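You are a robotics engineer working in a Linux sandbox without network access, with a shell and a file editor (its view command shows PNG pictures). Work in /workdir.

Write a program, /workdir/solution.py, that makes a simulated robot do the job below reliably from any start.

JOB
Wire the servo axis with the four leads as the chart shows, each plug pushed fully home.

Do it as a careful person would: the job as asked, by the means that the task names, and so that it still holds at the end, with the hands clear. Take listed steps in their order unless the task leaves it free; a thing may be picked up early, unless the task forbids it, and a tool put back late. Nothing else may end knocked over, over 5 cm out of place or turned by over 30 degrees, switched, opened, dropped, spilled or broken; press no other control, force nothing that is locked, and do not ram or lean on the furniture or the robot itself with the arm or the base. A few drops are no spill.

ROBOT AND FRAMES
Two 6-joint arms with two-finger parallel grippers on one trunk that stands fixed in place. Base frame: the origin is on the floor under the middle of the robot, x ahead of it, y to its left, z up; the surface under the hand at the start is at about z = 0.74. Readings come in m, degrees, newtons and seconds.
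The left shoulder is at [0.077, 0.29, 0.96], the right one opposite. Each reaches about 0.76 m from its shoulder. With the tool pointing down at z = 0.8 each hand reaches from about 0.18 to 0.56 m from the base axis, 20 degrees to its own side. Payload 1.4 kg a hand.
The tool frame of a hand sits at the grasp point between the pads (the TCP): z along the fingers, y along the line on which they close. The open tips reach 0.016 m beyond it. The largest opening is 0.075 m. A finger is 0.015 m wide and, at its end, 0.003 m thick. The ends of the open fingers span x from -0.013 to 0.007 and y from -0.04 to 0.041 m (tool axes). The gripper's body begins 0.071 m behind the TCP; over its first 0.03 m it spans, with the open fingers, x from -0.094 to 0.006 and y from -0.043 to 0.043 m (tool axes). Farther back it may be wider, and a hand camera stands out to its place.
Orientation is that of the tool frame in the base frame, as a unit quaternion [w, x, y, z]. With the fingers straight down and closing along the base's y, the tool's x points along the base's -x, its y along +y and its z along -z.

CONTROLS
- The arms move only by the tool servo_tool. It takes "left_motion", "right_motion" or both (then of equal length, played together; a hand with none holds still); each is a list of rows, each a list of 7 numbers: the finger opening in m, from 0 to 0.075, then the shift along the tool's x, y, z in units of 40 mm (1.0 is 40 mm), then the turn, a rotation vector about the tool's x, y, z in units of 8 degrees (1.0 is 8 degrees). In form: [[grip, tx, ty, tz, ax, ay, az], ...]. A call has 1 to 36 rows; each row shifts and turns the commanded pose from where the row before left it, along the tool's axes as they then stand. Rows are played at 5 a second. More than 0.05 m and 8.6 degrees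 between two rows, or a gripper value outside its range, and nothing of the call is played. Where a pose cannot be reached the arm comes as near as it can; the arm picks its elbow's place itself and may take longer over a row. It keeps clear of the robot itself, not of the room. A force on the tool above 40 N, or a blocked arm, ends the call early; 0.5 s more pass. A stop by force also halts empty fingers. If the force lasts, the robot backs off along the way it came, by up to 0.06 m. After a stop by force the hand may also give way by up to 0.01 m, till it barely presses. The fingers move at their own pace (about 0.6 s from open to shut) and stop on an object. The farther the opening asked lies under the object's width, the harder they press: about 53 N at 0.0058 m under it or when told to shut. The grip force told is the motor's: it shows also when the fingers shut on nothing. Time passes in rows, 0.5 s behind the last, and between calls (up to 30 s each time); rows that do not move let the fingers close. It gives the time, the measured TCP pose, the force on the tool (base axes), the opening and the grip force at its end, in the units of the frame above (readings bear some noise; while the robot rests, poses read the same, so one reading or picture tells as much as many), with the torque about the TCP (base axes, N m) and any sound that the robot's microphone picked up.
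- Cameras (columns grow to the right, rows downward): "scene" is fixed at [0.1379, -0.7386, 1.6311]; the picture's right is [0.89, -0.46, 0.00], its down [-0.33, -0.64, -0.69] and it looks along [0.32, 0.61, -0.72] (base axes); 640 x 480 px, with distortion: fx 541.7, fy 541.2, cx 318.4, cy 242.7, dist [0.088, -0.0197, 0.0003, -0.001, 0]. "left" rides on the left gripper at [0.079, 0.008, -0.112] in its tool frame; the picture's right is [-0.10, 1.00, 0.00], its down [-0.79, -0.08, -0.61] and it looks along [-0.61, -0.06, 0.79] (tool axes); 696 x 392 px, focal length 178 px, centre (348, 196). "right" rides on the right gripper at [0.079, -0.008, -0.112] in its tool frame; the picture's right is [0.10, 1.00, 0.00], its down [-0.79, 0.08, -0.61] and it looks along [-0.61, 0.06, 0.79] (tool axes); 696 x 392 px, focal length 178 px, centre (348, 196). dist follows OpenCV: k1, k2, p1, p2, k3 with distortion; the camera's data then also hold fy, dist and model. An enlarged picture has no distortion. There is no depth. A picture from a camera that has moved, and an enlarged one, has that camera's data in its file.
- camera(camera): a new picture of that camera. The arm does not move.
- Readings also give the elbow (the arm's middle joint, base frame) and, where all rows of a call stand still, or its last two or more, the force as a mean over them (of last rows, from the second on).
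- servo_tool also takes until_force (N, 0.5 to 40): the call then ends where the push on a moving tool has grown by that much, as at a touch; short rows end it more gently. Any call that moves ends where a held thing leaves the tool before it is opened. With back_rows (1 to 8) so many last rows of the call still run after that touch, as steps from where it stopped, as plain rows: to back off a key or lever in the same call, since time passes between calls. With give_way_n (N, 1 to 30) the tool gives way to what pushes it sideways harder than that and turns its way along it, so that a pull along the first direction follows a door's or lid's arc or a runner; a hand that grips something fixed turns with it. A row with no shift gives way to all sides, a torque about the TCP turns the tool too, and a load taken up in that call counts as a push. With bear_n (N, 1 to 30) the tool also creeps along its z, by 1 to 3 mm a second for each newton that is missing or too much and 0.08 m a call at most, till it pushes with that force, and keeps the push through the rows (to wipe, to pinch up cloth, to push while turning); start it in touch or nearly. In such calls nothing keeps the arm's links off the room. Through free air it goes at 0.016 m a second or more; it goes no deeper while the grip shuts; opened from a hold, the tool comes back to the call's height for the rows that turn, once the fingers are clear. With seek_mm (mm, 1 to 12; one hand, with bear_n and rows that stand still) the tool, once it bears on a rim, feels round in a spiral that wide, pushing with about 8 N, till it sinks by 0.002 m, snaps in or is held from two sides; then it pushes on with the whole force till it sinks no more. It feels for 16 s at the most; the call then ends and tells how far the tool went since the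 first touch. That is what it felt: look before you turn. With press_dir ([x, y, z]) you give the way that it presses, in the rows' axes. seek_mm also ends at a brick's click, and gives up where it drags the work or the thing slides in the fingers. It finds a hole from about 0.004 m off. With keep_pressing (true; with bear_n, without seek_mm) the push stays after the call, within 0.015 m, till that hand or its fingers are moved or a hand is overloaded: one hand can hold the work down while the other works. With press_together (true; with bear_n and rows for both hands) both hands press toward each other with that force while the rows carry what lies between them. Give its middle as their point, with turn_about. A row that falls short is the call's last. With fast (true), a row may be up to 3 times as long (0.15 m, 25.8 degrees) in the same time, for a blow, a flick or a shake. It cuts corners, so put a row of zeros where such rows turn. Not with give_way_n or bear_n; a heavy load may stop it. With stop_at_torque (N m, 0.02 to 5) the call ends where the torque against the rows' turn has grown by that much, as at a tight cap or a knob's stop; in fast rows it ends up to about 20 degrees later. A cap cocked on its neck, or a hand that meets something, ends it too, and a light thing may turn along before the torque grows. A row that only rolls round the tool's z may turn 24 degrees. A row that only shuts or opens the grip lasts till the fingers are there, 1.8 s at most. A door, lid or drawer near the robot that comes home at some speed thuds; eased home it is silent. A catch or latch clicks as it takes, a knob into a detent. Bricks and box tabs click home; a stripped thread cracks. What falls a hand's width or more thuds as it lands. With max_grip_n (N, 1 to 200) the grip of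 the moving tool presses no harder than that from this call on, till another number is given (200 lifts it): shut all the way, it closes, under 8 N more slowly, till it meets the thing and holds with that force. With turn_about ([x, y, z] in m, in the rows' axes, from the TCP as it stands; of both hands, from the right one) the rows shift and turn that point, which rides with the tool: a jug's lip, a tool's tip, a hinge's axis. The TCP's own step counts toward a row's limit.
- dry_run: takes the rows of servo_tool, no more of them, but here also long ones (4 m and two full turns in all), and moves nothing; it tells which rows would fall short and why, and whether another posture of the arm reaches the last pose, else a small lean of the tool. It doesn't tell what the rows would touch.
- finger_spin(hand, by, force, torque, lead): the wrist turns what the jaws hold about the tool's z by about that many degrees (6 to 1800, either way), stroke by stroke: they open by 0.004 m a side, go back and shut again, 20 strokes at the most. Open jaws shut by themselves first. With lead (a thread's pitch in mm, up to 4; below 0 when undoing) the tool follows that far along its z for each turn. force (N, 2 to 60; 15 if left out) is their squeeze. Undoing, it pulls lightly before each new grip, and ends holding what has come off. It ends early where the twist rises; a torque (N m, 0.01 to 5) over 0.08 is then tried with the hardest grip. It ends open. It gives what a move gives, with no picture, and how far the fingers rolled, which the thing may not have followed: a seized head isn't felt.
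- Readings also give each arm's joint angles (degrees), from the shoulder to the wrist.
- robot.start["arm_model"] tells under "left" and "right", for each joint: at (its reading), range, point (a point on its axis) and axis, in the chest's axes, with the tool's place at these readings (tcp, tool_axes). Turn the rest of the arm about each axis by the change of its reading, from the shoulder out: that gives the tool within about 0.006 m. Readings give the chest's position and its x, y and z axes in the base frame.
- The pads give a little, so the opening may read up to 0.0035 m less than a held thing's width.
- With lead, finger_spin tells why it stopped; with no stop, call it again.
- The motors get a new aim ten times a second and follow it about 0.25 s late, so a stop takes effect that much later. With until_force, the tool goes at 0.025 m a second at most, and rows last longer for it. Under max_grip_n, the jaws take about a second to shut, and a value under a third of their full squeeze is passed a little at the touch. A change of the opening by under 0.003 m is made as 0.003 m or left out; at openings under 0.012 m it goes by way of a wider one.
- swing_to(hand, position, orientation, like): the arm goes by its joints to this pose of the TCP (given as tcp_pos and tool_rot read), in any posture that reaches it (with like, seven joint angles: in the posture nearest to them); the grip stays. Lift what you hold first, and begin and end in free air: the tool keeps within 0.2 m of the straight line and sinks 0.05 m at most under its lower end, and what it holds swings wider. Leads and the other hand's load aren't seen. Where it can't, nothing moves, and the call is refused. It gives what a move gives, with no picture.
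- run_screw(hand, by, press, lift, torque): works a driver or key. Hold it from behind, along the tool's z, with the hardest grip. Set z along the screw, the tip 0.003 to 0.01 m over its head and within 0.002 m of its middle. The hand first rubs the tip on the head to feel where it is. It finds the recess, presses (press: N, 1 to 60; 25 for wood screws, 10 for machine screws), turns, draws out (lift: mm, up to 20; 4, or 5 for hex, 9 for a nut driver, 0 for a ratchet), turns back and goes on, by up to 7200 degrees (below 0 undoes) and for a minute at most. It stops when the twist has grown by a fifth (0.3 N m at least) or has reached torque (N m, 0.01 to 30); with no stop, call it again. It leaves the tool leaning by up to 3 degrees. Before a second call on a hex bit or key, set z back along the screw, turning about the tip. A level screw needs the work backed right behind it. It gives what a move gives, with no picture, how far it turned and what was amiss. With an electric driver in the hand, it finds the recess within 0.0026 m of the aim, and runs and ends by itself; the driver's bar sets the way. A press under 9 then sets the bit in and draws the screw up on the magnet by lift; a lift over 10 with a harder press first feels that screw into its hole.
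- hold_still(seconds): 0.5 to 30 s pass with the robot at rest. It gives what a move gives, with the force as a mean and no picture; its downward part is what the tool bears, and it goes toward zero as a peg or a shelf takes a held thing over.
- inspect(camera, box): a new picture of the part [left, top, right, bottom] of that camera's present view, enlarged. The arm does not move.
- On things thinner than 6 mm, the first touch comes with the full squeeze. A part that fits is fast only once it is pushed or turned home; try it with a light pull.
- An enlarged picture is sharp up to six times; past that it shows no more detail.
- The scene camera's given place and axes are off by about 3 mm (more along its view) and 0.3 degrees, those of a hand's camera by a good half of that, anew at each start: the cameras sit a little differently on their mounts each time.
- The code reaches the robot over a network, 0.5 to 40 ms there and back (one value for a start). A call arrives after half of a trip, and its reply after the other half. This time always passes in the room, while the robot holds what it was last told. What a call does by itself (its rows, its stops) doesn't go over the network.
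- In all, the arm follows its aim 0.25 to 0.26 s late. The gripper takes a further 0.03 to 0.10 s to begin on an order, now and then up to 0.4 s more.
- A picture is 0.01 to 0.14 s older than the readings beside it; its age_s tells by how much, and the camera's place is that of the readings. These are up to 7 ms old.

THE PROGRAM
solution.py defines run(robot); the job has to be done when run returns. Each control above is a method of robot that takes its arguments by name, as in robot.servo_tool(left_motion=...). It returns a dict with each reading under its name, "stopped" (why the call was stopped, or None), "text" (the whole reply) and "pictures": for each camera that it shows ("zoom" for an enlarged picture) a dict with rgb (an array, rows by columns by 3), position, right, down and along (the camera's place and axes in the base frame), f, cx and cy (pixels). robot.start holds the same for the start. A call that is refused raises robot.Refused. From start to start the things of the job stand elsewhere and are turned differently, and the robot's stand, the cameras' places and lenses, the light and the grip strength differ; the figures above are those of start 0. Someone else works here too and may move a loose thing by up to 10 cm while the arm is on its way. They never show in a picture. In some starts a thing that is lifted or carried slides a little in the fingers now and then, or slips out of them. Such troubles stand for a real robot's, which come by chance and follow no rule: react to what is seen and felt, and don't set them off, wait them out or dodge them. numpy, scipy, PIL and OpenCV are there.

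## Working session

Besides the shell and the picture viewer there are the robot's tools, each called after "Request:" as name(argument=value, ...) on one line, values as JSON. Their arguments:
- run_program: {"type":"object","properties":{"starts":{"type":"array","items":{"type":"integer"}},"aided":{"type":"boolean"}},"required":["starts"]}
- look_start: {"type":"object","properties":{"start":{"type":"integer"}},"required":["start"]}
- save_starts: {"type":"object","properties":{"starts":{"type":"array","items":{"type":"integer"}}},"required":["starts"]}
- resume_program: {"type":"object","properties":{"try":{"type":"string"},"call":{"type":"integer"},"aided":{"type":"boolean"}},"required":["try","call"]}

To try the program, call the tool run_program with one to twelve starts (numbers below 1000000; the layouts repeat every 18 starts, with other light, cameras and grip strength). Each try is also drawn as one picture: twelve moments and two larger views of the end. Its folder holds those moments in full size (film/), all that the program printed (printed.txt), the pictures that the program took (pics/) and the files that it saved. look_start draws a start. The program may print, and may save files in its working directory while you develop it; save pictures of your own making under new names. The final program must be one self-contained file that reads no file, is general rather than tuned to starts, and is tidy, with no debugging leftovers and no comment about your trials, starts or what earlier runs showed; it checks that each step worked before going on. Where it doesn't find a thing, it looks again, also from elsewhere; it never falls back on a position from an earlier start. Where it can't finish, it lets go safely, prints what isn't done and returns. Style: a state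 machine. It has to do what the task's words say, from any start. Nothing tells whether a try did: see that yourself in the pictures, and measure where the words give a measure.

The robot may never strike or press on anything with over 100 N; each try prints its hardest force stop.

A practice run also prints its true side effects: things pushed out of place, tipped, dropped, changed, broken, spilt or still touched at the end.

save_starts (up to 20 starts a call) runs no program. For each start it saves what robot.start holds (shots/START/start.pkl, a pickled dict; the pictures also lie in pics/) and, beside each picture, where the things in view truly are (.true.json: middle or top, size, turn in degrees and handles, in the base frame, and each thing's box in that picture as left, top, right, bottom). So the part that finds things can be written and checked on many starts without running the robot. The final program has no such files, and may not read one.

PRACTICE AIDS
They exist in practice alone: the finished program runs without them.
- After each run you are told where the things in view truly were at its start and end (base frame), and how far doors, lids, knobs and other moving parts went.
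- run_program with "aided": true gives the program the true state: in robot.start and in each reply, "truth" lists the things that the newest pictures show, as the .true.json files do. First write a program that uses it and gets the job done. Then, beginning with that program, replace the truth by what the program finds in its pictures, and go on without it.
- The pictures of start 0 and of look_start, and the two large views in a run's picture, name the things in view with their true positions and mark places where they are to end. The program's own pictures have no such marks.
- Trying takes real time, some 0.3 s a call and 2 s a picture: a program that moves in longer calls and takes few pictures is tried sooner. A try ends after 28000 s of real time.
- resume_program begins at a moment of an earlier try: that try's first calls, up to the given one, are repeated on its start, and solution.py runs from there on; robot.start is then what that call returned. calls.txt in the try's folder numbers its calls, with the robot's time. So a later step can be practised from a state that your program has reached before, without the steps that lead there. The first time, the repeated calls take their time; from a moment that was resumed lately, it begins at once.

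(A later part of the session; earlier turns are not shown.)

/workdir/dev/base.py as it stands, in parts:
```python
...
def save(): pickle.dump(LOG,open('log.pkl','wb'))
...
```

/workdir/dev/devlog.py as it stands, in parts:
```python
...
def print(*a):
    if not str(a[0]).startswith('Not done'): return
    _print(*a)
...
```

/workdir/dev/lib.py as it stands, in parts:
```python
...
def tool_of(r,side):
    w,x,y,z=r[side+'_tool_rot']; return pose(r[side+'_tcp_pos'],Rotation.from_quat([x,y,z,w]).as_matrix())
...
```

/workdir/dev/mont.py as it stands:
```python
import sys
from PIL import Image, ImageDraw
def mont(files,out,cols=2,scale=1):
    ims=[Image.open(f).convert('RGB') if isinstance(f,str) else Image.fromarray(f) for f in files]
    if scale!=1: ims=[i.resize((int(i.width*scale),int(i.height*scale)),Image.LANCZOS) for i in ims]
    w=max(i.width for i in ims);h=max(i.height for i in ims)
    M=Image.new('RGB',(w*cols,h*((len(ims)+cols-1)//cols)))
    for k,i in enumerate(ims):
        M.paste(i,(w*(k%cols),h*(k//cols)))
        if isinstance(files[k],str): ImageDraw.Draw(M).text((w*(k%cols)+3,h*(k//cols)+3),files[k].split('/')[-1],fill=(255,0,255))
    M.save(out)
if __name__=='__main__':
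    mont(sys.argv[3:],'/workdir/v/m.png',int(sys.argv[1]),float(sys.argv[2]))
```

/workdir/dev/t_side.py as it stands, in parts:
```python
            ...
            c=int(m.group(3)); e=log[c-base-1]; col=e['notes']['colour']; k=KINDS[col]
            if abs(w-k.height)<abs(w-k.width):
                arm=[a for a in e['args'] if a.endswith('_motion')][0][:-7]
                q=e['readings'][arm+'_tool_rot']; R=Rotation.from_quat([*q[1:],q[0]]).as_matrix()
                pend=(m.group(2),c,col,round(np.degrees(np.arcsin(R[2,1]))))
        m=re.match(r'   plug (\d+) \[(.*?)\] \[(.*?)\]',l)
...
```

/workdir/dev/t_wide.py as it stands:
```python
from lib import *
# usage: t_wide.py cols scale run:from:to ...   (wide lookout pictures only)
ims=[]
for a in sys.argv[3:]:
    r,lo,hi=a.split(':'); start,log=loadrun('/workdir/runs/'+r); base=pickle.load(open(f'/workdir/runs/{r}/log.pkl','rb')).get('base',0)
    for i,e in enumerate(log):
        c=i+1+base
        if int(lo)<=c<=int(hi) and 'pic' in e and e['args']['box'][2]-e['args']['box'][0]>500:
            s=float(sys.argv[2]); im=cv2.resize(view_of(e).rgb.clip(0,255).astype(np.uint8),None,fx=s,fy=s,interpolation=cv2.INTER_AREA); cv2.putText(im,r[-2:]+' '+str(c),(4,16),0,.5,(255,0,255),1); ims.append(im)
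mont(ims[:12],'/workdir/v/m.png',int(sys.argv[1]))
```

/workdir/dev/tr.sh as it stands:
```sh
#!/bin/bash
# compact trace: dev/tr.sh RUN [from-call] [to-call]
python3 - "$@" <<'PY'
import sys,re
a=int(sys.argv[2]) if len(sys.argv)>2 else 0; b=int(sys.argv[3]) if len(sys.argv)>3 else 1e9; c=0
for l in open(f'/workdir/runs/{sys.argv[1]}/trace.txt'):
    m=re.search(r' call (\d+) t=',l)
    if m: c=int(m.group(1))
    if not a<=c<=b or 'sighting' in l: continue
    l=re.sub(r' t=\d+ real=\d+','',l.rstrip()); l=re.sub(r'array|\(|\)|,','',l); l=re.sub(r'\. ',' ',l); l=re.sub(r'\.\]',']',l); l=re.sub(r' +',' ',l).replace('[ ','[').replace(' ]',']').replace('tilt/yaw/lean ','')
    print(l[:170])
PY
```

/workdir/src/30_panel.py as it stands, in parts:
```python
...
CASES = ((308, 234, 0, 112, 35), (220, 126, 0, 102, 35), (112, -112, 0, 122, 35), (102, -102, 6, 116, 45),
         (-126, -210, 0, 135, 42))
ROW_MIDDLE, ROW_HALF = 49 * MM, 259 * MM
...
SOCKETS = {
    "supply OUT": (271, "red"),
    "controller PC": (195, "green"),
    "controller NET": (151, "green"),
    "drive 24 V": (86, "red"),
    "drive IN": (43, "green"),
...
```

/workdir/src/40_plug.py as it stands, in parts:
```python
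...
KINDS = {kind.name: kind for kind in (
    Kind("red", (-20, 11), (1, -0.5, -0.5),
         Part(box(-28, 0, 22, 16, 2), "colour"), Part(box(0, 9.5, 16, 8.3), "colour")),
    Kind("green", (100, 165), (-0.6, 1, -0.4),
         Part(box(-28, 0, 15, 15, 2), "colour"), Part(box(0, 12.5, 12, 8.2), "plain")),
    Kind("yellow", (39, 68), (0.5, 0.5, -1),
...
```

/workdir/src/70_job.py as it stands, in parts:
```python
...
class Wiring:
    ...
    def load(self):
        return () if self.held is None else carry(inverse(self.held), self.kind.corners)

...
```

```bash
cd /workdir/dev && sed -i 's/side=False; out=\[\]; pend=None; sock=.*/out=[]; pend=None; w=1/' t_side.py && sed -i "s/if abs(w-k.height)<abs(w-k.width):/if not k.is_round and (abs(w-k.height)<abs(w-k.width) or col=='green'):/" t_side.py && sed -i "s/pend=(m.group(2),c,col,round(np.degrees(np.arcsin(R\[2,1\]))))/pend=(m.group(2),c,col,round(np.degrees(np.arcsin(R[2,1])))); pend=pend if col!='green' or abs(pend[3])>25 else None/" t_side.py && python3 t_side.py
```

```text
035_start26 NET@243 g lean52 ->h136 r116 | NET@261 g lean53 ->h142 r3
035_start44  IN@269 g lean55 ->h21 r14
037_start41 OUT@346 r lean54 ->h1 r97
037_start62 NET@600 g lean56 ->h-70 r119
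038_start116  IN@107 g lean-54 ->h17 r105 | NET@169 g lean54 ->h105 r92 | NET@182 g lean53 ->h95 r4 | NET@211 g lean53 ->h109 r25 | NET@253 g lean53 ->h69 r109 | NET@266 g lean-54 ->h79 r21 | NET@284 g lean-53 ->h76 r20
038_start80 OUT@288 r lean-54 ->h35 r98 | OUT@303 r lean55 ->h8 r90 | OUT@317 r lean-53 ->h28 r87 | OUT@345 r lean56 ->h52 r90 | OUT@358 r lean-53 ->h43 r87 | OUT@372 r lean55 ->h34 r91 | OUT@386 r lean-53 ->h29 r90
038_start95 OUT@207 r lean52 ->h34 r-3
038_start98  IN@69 g lean-53 ->h35 r84 |  IN@83 g lean55 ->h12 r24 |  IN@225 g lean54 ->h5 r90 |  IN@240 g lean-53 ->h-5 r90 |  IN@256 g lean55 ->h-55 r87 |  IN@269 g lean-53 ->h-25 r79 | NET@298 g lean55 ->h-18 r76 | NET@312 g lean-53 ->h-8 r104 | NET@325 g lean55 ->h6 r73 | NET@340 g lean-53 ->h-12 r101 | NET@356 g lean53 ->h16 r101 | NET@370 g lean-55 ->h-65 r-20
```

```bash
cd /workdir && cat dev/tp.py; for s in 80 98 116 134; do echo == $s; python3 dev/tp.py 038_start$s green 39 62; done; dev/tr.sh 038_start116 46 160 | grep -v "^DRAW_OUT\|^LET_GO\|^REACH\|^GRIP\|mouth" | cut -c1-140
```

```text
# truth of one colour's plugs over a range of calls: tp.py RUN colour from to
import pickle,sys,numpy as np
np.set_printoptions(precision=0,suppress=True,linewidth=200)
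d=pickle.load(open(f'/workdir/runs/{sys.argv[1]}/log.pkl','rb')); base=d.get('base',0); last=None
for i,e in enumerate(d['log']):
    c=i+1+base
    if int(sys.argv[3])<=c<=int(sys.argv[4]) and 'truth' in e['out']:
        t=[(tuple(int(round(v*1000)) for v in x['centre']), round((x['yaw']+270)%360-180) if 'plug' in x['name'] else '', x.get('tilt') if 'plug' in x['name'] else '') for x in e['out']['truth'] if x['name'].startswith(sys.argv[2])]
        s=str(t).replace(', \'\'','').replace(',','').replace("'",'')
        if t and s!=last: print(c,e['notes'].get('state'),s)
        last=s
== 80
39 find [((476 289 743)) ((439 390 747) 91 90) ((529 392 747) 91 90)]
46 grip [((476 288 743)) ((439 390 747) 91 90) ((526 392 748) 92 90)]
47 grip [((475 289 751)) ((439 390 747) 91 90) ((524 391 776) 92 90)]
49 draw_out [((433 290 761)) ((433 378 747) 80 90) ((459 382 805) 46 90)]
50 put_down [((420 64 751)) ((344 99 747) 148 90) ((418 84 775) 15 90)]
51 put_down [((422 63 747)) ((344 99 747) 148 90) ((421 81 763) 14 91)]
52 shift_grip [((422 62 746)) ((344 99 747) 148 90) ((421 78 760) 18 93)]
53 shift_grip [((422 63 746)) ((342 98 748) 151 91) ((420 79 759) 20 95)]
54 shift_grip [((419 65 746)) ((339 99 749) 152 93) ((415 81 761) 21 98)]
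55 shift_grip [((418 65 746)) ((339 99 749) 152 93) ((414 81 761) 20 98)]
56 shift_grip [((417 65 746)) ((338 99 749) 152 93) ((412 81 761) 19 98)]
57 let_go [((416 68 746)) ((337 99 747) 151 90) ((408 91 761) 26 98)]
58 let_go [((411 67 748)) ((334 98 747) 150 90) ((397 95 759) 38 92)]
== 98
39 find [((476 289 743)) ((439 390 747) 91 90) ((529 392 747) 91 90)]
44 grip [((476 289 743)) ((439 390 747) 91 90) ((527 392 748) 92 90)]
45 grip [((475 289 751)) ((439 390 747) 91 90) ((524 391 776) 92 90)]
47 draw_out [((435 289 762)) ((434 377 747) 81 90) ((460 381 806) 46 89)]
48 put_down [((358 144 747)) ((246 183 685) -14 33) ((416 85 775) 15 89)]
49 put_down [((358 144 744)) ((243 188 687) -14 37) ((418 83 755) 15 89)]
50 shift_grip [((355 149 745)) ((243 182 683) -7 35) ((416 82 752) -4 73)]
51 shift_grip [((354 148 742)) ((244 181 683) -9 34) ((413 77 757) 34 110)]
52 shift_grip [((354 148 742)) ((244 181 683) -9 34) ((413 78 757) 34 110)]
54 let_go [((353 150 742)) ((244 179 682) -3 34) ((414 75 749) -5 88)]
55 let_go [((352 152 742)) ((244 175 682) 2 34) ((410 78 749) -5 88)]
56 find [((352 152 742)) ((244 175 682) 2 34) ((410 78 749) -6 88)]
== 116
39 find [((476 289 743)) ((439 390 747) 91 90) ((529 392 747) 91 90)]
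43 grip [((476 289 743)) ((439 390 747) 91 90) ((529 392 748) 91 90)]
44 grip [((476 289 751)) ((439 390 747) 91 90) ((527 391 774) 91 90)]
46 draw_out [((432 289 762)) ((433 377 747) 80 90) ((457 380 806) 45 88)]
47 put_down [((403 138 753)) ((321 257 747) -44 90) ((415 82 780) 15 88)]
48 put_down [((405 139 748)) ((321 257 747) -44 90) ((415 81 754) 15 88)]
49 shift_grip [((406 149 748)) ((321 257 747) -43 90) ((413 79 753) -80 90)]
50 shift_grip [((402 149 748)) ((321 257 747) -42 90) ((405 79 748) -129 87)]
51 grip [((401 148 748)) ((321 257 747) -41 90) ((406 80 748) -87 86)]
52 grip [((398 147 757)) ((321 257 747) -41 90) ((403 82 778) -92 85)]
54 put_down [((421 166 755)) ((321 255 747) -33 90) ((434 85 777) -98 86)]
55 put_down [((422 167 748)) ((321 255 747) -33 90) ((434 85 752) -98 86)]
56 shift_grip [((422 167 747)) ((321 255 747) -32 90) ((432 85 749) -176 87)]
57 shift_grip [((421 169 747)) ((321 255 747) -32 90) ((431 89 749) -166 87)]
58 shift_grip [((421 169 747)) ((321 255 747) -32 90) ((430 87 749) 170 89)]
59 grip [((421 169 747)) ((321 255 747) -31 90) ((431 88 751) -107 88)]
60 grip [((418 169 756)) ((321 254 747) -29 90) ((427 89 783) -110 87)]
62 carry_over [((444 73 759)) ((362 213 747) -50 90) ((478 -35 787) -129 89)]
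== 134
39 find [((476 289 743)) ((439 390 747) 91 90) ((529 392 747) 91 90)]
44 grip [((476 288 743)) ((439 390 747) 91 90) ((527 392 747) 92 90)]
45 grip [((475 288 751)) ((439 390 747) 91 90) ((525 390 775) 92 90)]
47 draw_out [((437 289 762)) ((435 379 747) 82 90) ((459 378 805) 46 89)]
48 put_down [((360 146 748)) ((245 192 689) -20 36) ((419 85 778) 16 89)]
49 put_down [((360 146 744)) ((244 197 690) -21 39) ((421 83 754) 16 89)]
50 shift_grip [((360 147 744)) ((244 196 689) -20 38) ((420 84 750) 13 77)]
51 shift_grip [((358 146 744)) ((244 196 689) -21 38) ((413 81 751) 12 79)]
52 shift_grip [((357 146 744)) ((244 196 689) -21 38) ((412 81 751) 12 79)]
54 shift_grip [((357 146 744)) ((244 196 690) -20 38) ((411 82 751) 12 79)]
55 grip [((356 145 744)) ((244 195 690) -17 39) ((410 82 749) 16 76)]
56 grip [((352 143 754)) ((244 191 683) -20 34) ((409 83 783) 16 76)]
58 carry_over [((371 42 750)) ((244 100 679) -35 31) ((479 -33 783) 0 83)]
60 align [((371 42 750)) ((244 99 679) -35 31) ((479 -33 783) 0 83)]
61 enter [((379 38 752)) ((246 97 681) -50 31) ((504 -36 793) 0 89)]
PUT_DOWN drive IN call 46
SHIFT_GRIP drive IN call 48
 held 53 True tip [-7.1 0.1 -3.8] [51 1.5 -1.4] w 0.014 0.55
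PUT_DOWN drive IN call 53
SHIFT_GRIP drive IN call 55
 held 61 True tip [-15.3 -0 -5.8] [48 -0 -0] w 0.014 0.55
CARRY_OVER drive IN call 61
ALIGN drive IN call 62
 held 63 True tip [-15.3 0.1 -5.8] [48 -0 1.3] w 0.014 0.51
ENTER drive IN call 64
 SETBACK the nose did not go in
BACK_OFF drive IN call 86
ALIGN drive IN call 89
 held 90 True tip [-11.2 -0.5 -6.2] [49 -0 -1.3] w 0.014 0.54
 SETBACK the plug has to be taken anew
PUT_DOWN drive IN call 90
SHIFT_GRIP drive IN call 92
FIND drive IN call 94
 plug 97 [456.2 189.4 745.4] [8.4 1.7 106.2] true [[450 200 749] -171.0 90]
 plug 98 None true [[307 199 747] 47.0 90]
 grasp 25 0 0 False 18 True true [[307 199 747] 47.0 90 [450 200 749] -171.0 90]
 plug 100 [455.7 188.6 747.6] [8.1 0.2 106.5] true [[450 200 749] -171.0 90]
 held 105 True tip [-15.9 0.2 -3.8] [26 1 -0] w 0.014 0.62
PUT_DOWN drive IN call 105
SHIFT_GRIP drive IN call 107
FIND drive IN call 109
 plug 112 [464.2 217.2 745] [16.7 1.7 105.2] true [[458 229 749] -162.0 90]
 plug 113 [312.3 189.5 745.4] [-124.7 7.6 -0.6] true [[309 198 747] 57.0 90]
 grasp 10 0 0 True 18 False true [[309 198 747] 57.0 90 [458 229 749] -162.0 90]
 plug 115 [313.3 190 746.9] [-124.4 0.7 0.3] true [[309 198 747] 57.0 90]
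 held 121 True tip [-11.9 0 -5.8] [-9 -0 -0] w 0.014 0.74
PUT_DOWN drive IN call 121
 SETBACK the plug had to be laid down again
SHIFT_GRIP drive IN call 123
FIND drive IN call 125
 plug 128 [597.6 461 744.8] [86.9 2.6 -0.3] true [[583 473 747] -94.0 90]
 plug 129 [473.8 309.1 744.8] [-94.6 0.9 101.7] true [[464 321 749] 93.0 89]
 grasp 42 0 0 False 18 False true [[583 473 747] -94.0 90 [464 321 749] 93.0 89]
 plug 131 [596 460 747.1] [85.7 -0.1 -0.4] true [[583 473 747] -94.0 90]
 held 136 True tip [-20.5 -0.1 -3.7] [42 1 -0] w 0.014 0.51
CARRY_OVER drive IN call 137
ALIGN drive IN call 138
 held 139 True tip [-21.6 0.1 -3.6] [41 1 1.3] w 0.014 0.58
ENTER drive IN call 140
PUSH drive IN call 144
 ! 149 None ['heard: snap']
RELEASE drive IN call 150
 after [517 -36 785] -180 90 [347 135 749] 12 90
CHECK drive IN call 153
 proud 155 -0.5 0.76 0
CHOOSE drive IN call 155
FIND controller NET call 155
 plug 158 [350.7 125.6 746.5] [-168.3 -0.6 -75.3] true [[347 135 749] 12.0 90]
 grasp 10 0 0 True 18 True true [[517 -36 785] -180.0 90 [347 135 749] 12.0 90]
 plug 160 [351.3 126.5 747.6] [-169 0.3 -79.3] true [[347 135 749] 12.0 90]
```

```bash
cd /workdir/dev && python3 t_wide.py 4 0.7 038_start116:50:300
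```

```text
(no output)
```

View /workdir/v/m.png

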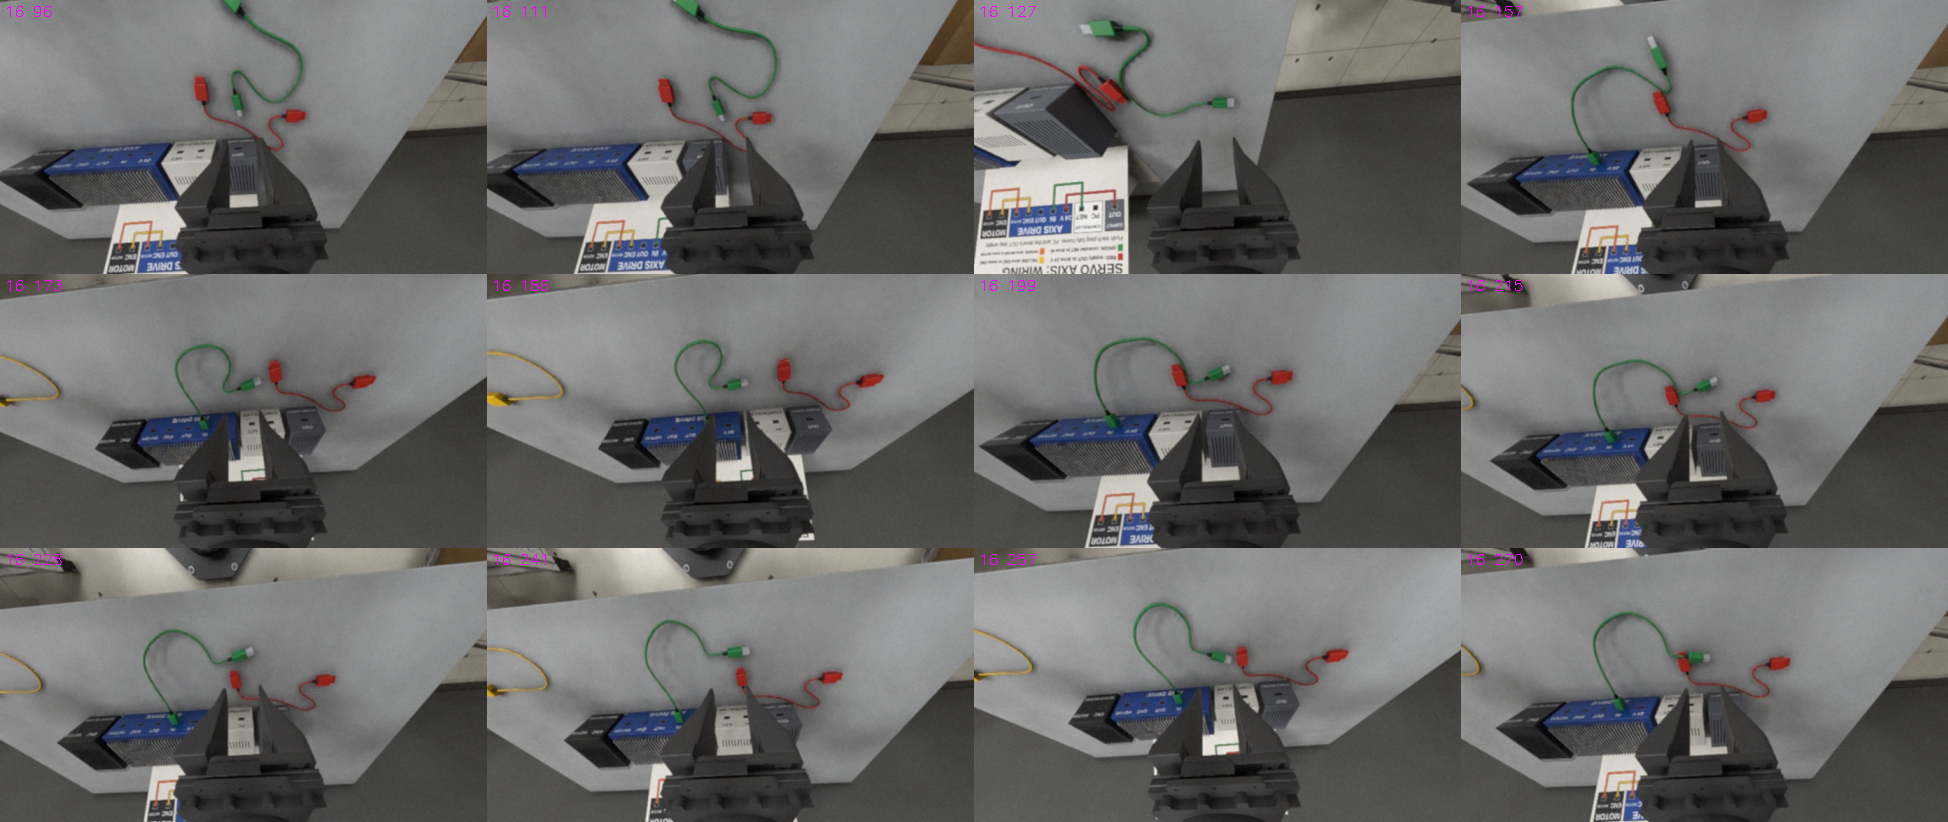

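```bash
cd /workdir/dev && ls ../shots | head -30 | tr '\n' ' '; cat > t_tmp.py <<'EOF'
from lib import *
L=pickle.load(open('layouts.pkl','rb'))
print(type(L))
for k,v in (L.items() if isinstance(L,dict) else enumerate(L)):
    print(k, str(v)[:300]); break
print(ROW_MIDDLE,ROW_HALF,CASES,SOCKETS)
im=np.array(Image.open(sorted(glob.glob('/workdir/runs/038_start98/film/*.png'))[1]).convert('RGB'))
print(sorted(glob.glob('/workdir/runs/038_start98/film/*.png'))[:4], im.shape)
im=np.array(Image.open(sorted(glob.glob('/workdir/runs/038_start98/film/*.png'))[2]).convert('RGB'))
Image.fromarray(cv2.resize(im[230:400,40:300],None,fx=4,fy=4,interpolation=cv2.INTER_CUBIC)).save('/workdir/v/m.png')
EOF
python3 t_tmp.py
```

```text
0 1 10 11 12 13 14 15 16 17 2 3 4 5 6 7 8 9 <class 'dict'>
0 {'panel': array([ 0.47, -0.08,  0.77]), 'things': [{'name': 'red power lead', 'centre': [0.58, 0.233, 0.754], 'corners': [[0.526, 0.252, 0.754], [0.522, 0.242, 0.748], [0.609, 0.195, 0.765], [0.629, 0.227, 0.761]], 'top_z': 0.774}, {'name': 'green network lead', 'centre': [0.396, 0.279, 0.743], 'cor
0.049 0.259 ((308, 234, 0, 112, 35), (220, 126, 0, 102, 35), (112, -112, 0, 122, 35), (102, -102, 6, 116, 45), (-126, -210, 0, 135, 42)) {'supply OUT': (271, 'red'), 'controller PC': (195, 'green'), 'controller NET': (151, 'green'), 'drive 24 V': (86, 'red'), 'drive IN': (43, 'green'), 'drive OUT': (0, 'green'), 'drive ENC': (-43, 'yellow'), 'drive MOTOR': (-86, 'orange'), 'motor ENC': (-146, 'yellow'), 'motor MOTOR': (-190, 'orange')}
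['/workdir/runs/038_start98/film/00_0s.png', '/workdir/runs/038_start98/film/01_27s.png', '/workdir/runs/038_start98/film/02_72s.png', '/workdir/runs/038_start98/film/03_99s.png'] (400, 640, 3)
```

View /workdir/v/m.png

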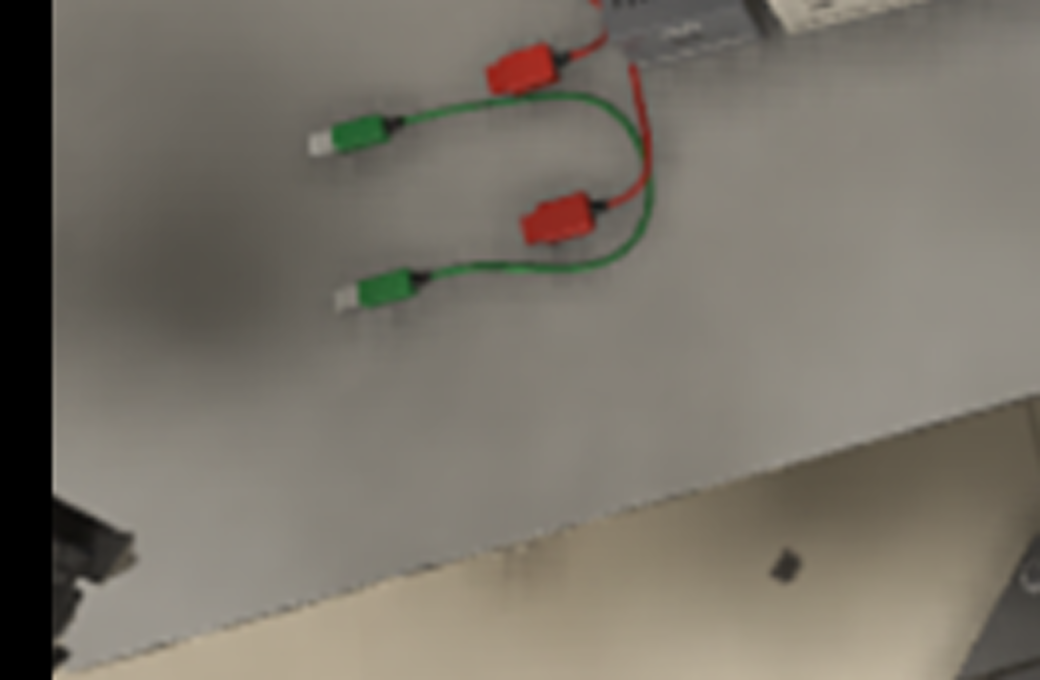

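```bash
cd /workdir/dev && cat > t_tmp.py <<'EOF'
from lib import *
import re
rows=[]
for d in sorted(glob.glob('/workdir/runs/03[578]_start*')):
    try: D=pickle.load(open(d+'/log.pkl','rb'))
    except Exception: continue
    log,base=D['log'],D.get('base',0)
    T=open(d+'/trace.txt').read()
    out=[]
    for m in re.finditer(r'SHIFT_GRIP (.*) call (\d+).*\n((?:      !.*\n|   SETBACK.*\n)*)(\w+)',T):
        c=int(m.group(2)); e=log[c-base-1]; col=e['notes']['colour']; k=KINDS[col]
        side=[a for a in e['args'] if a.endswith('_motion')][0][:-7]
        tcp=np.array(e['readings'][side+'_tcp_pos']); R=tool_of(e['readings'],side)
        if abs(R[2,1])>.4: continue
        P=[t for t in e['out'].get('truth',[]) if t['name']==col+' plug']
        if not P: continue
        t=min(P,key=lambda t:np.linalg.norm(np.array(t['centre'])-tcp))
        if np.linalg.norm(np.array(t['centre'])-tcp)>.05: continue
        rest={'red':748,'green':747.3,'yellow':747.3,'orange':750}[col]
        h=t['centre'][2]*1000-rest
        rows.append(h); out.append(f"{col[0]}{h:.0f}{'!' if 'SETBACK' in m.group(3) else ''}")
    print(os.path.basename(d),' '.join(out))
print(np.percentile(rows,[5,25,50,75,95]))
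EOF
python3 t_tmp.py; cat > t_tmp.py <<'EOF'
from lib import *
L=pickle.load(open('layouts.pkl','rb'))
for k,v in sorted(L.items()):
    px,py=v['panel'][:2]; s=''
    for t in v['things']:
        if 'plug' in t['name']:
            sg=1 if t['name'][0] in 'rg' else -1
            end=py+ROW_MIDDLE+sg*ROW_HALF
            s+=f" {t['name'][0]}({(t['centre'][0]-px)*1000:4.0f},{sg*(t['centre'][1]-end)*1000:4.0f})"
    print(f'{k:2}',s)
EOF
python3 t_tmp.py
```

```text
035_start17 y3 g2 g2 r3
035_start18 y6 g3
035_start26 g8 g5 g16! g3 g11! g8 r3 r4
035_start29 y6 o1 o1 o4 o3 g4 r3
035_start32 y5 y16 y9 o1 o5 o1 o0 o4 o0 o2 o5 o4 g4 r8
035_start35 y2 g4 g4 r4
035_start37 g4 g5 r3
035_start44 g6 g3 r7
037_start38 g2 g6
037_start39 g4 r2
037_start41 y4 g3 r2 r6
037_start42 g3 g3 g2 r3
037_start43 y5 g3 r3
037_start45 g3 g4
037_start46 y3 g3
037_start48 g3 r2 r3
037_start50 y17! y7 o2 o3 o2 o8 g4 r3 r2 r2 r2 r4 r2
037_start51 g3 g6 r1 r1
037_start62 g16! g2
037_start68 y7 y10! o2! o0 o4 o4! g3 g1 g6 r2 r7
038_start104 g4 r2 r2 r3 r3 r1 r2
038_start113 g4 r4 r5 r5 r9! r4
038_start116 g7 g5 g4 g7 g6 g9 g10 g3 r4 r3
038_start122 g4 r2 r3 r4 r2 r2
038_start134 g7 g2 g2 g4 g2 r2 r2 r8! r3 r4
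038_start140 r3 r2
038_start59 g3
038_start77 g3
038_start80 g16! g8 g2 g6 r2 r3 r2 r12
038_start86 g3 r1 r2 r3 r3 r3 r4
038_start95 g2 r4 r4 r3
038_start98 g8! g5! g5
[1.   2.   3.   4.7  9.67]
 0  g( -97, 160) g(  -9, 140) y( -72,  64) y(  -4,  97) o( 129, 184) o( 201, 238) r(  49,  43) r( 139,  44)
 1  r( -35, 212) r(  46, 173) g(   0,  38) y(-183, 138) y( -96, 116) o( 126,  85) o( 213, 109) g(  86,  64)
 2  r( 148, 173) r( 234, 148) g( -89,  37) g( -13,  85) y(-124,  72) y( -37,  50) o(  37, 121) o( 113,  73)
 3  r( 117, 151) r( 203, 179) g(-146, 184) g( -62, 152) y( -31, 247) y(  40, 192) o(  52, 111) o( 140,  92)
 4  r( 167, 229) r( 240, 177) g( -66,  87) g(  22,  66) y(-134, 209) y( -45, 225) o( -31,  92) o(  56, 118)
 5  r( -29,  79) r(  54, 113) g( -30, 203) g(  47, 249) y( -97,  55) y(  -7,  55) o(  64, 127) o( 154, 120)
 6  r( 157, 165) r( 239, 202) g(-118, 109) g( -29, 119) y(-123, 202) y( -37, 228) o( 187,  84) o( 274,  60)
 7  r( 207,  31) g(-147,  85) g( -62,  58) y(-158,  40) y( -74,  72) o( 106, 158) o( 194, 142) r( 131,  80)
 8  r( -73,  49) r(  17,  54) g( -85, 151) g(   5, 153) y(-184, 187) y( -95, 195) o( 134, 111) o( 218,  77)
 9  r(  58, 183) r( 145, 205) g(-151, 116) g( -72, 159) y(-109,  80) y( -23,  52) o(  66, 185) o( 154, 169)
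10  r(  36, 232) r( 114, 187) g(-184,  89) g( -96,  73) y( -83, 102) y(   5,  84) o(  39, 227) o( 127, 205)
11  r( 176, 234) g(-142, 158) g( -52, 163) y( -99, 134) y( -10, 145) o(  81,  70) o( 164,  36) r( 253, 187)
12  r(  73, 129) r( 162, 144) g(-133, 113) g( -43, 115) y(  -1, 178) y(  71, 232) o( 161, 197) o( 251, 192)
13  r( 119, 204) r( 207, 188) g(-100,  27) g( -13,  51) y( -68, 149) y(  16, 116) o(  86,  65) o( 175,  52)
14  r(  44,  80) r( 122, 125) g(  -1, 196) g(  89, 198) y( -16, 218) y(  68, 249) o(  73, 118) o( 160,  96)
15  r( 126, 144) r( 212, 116) g(-177,  89) g( -93, 122) y( -50, 218) y(  39, 208) o(  88, 119) o( 166,  74)
16  r( 108, 136) r( 198, 129) g(-152, 125) g( -67, 155) y(-123, 177) y( -35, 161) o(  83, 133) o( 165, 171)
17  r( 117, 193) r( 207, 192) g( -84, 118) g(  -5, 159) y(-176,  85) y( -94, 120) o( 155, 111) o( 226,  55)
```

```bash
cd /workdir/dev && python3 t_wide.py 4 0.7 038_start80:50:236 && cp ../v/m.png ../v/m2.png && python3 t_wide.py 4 0.7 038_start134:50:330; cd ..; dev/tr.sh 038_start80 157 215 | grep -v "^DRAW_OUT\|^LET_GO\|^REACH\|^GRIP\|mouth" | cut -c1-140
```

```text
CHOOSE controller NET call 157
FIND drive 24 V call 157
 plug 162 [428.7 132.7 749.2] [119.7 0.4 -0.2] true [[426 144 748] 121.0 90]
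 plug 169 [462 -11.8 748.5] [159.3 1.3 -1] true [[462 0 748] 161.0 90]
 grasp 10 0 0 True 18 False true [[462 0 748] 161.0 90 [426 144 748] 121.0 90]
 plug 171 [430.1 131.5 747.6] [119.3 0.4 0.2] true [[426 144 748] 121.0 90]
 held 177 True tip [-13 0 -5.2] [-10 -1 -0] w 0.021 0.81
PUT_DOWN drive 24 V call 177
SHIFT_GRIP drive 24 V call 179
FIND drive 24 V call 181
 plug 184 [462.2 -12.6 748.4] [161.7 1.1 -1.3] true [[461 -1 748] 164.0 90]
 plug 185 [429.5 114.7 748.5] [133.4 0.7 0.2] true [[426 125 748] 135.0 90]
 grasp 25 0 0 True 18 False true [[461 -1 748] 164.0 90 [426 125 748] 135.0 90]
 plug 187 [429.9 112 747.1] [133.1 -0.1 0.2] true [[426 125 748] 135.0 90]
 held 191 True tip [-12 -0 -5.5] [-25 1 -0] w 0.0211 0.74
PUT_DOWN drive 24 V call 191
SHIFT_GRIP drive 24 V call 193
FIND drive 24 V call 195
 plug 198 [460.2 -14.8 748] [163.3 0.6 -2.4] true [[461 -2 748] 165.0 90]
 plug 199 [427.2 103.1 749.1] [141.6 1.3 -0.3] true [[425 114 748] 144.0 90]
 grasp 25 0 0 True 18 False true [[461 -2 748] 165.0 90 [425 114 748] 144.0 90]
 plug 201 [429.2 102.7 747.6] [142.1 0.3 0.2] true [[425 114 748] 144.0 90]
 held 205 True tip [-14 0.2 -4.7] [-25 0 -0] w 0.0211 0.74
PUT_DOWN drive 24 V call 205
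SHIFT_GRIP drive 24 V call 207
FIND drive 24 V call 209
 plug 212 [464.6 -10.2 751.1] [172.8 -7.2 -1.1] true [[465 1 749] 175.0 81]
 plug 213 [445.2 226.5 748.3] [73.5 2.4 -1.2] true [[440 239 748] 74.0 90]
 grasp 42 0 0 False 18 False true [[465 1 749] 175.0 81 [440 239 748] 74.0 90]
 plug 215 [445.1 228.1 746.9] [73.1 -0.1 0.4] true [[440 239 748] 74.0 90]
```

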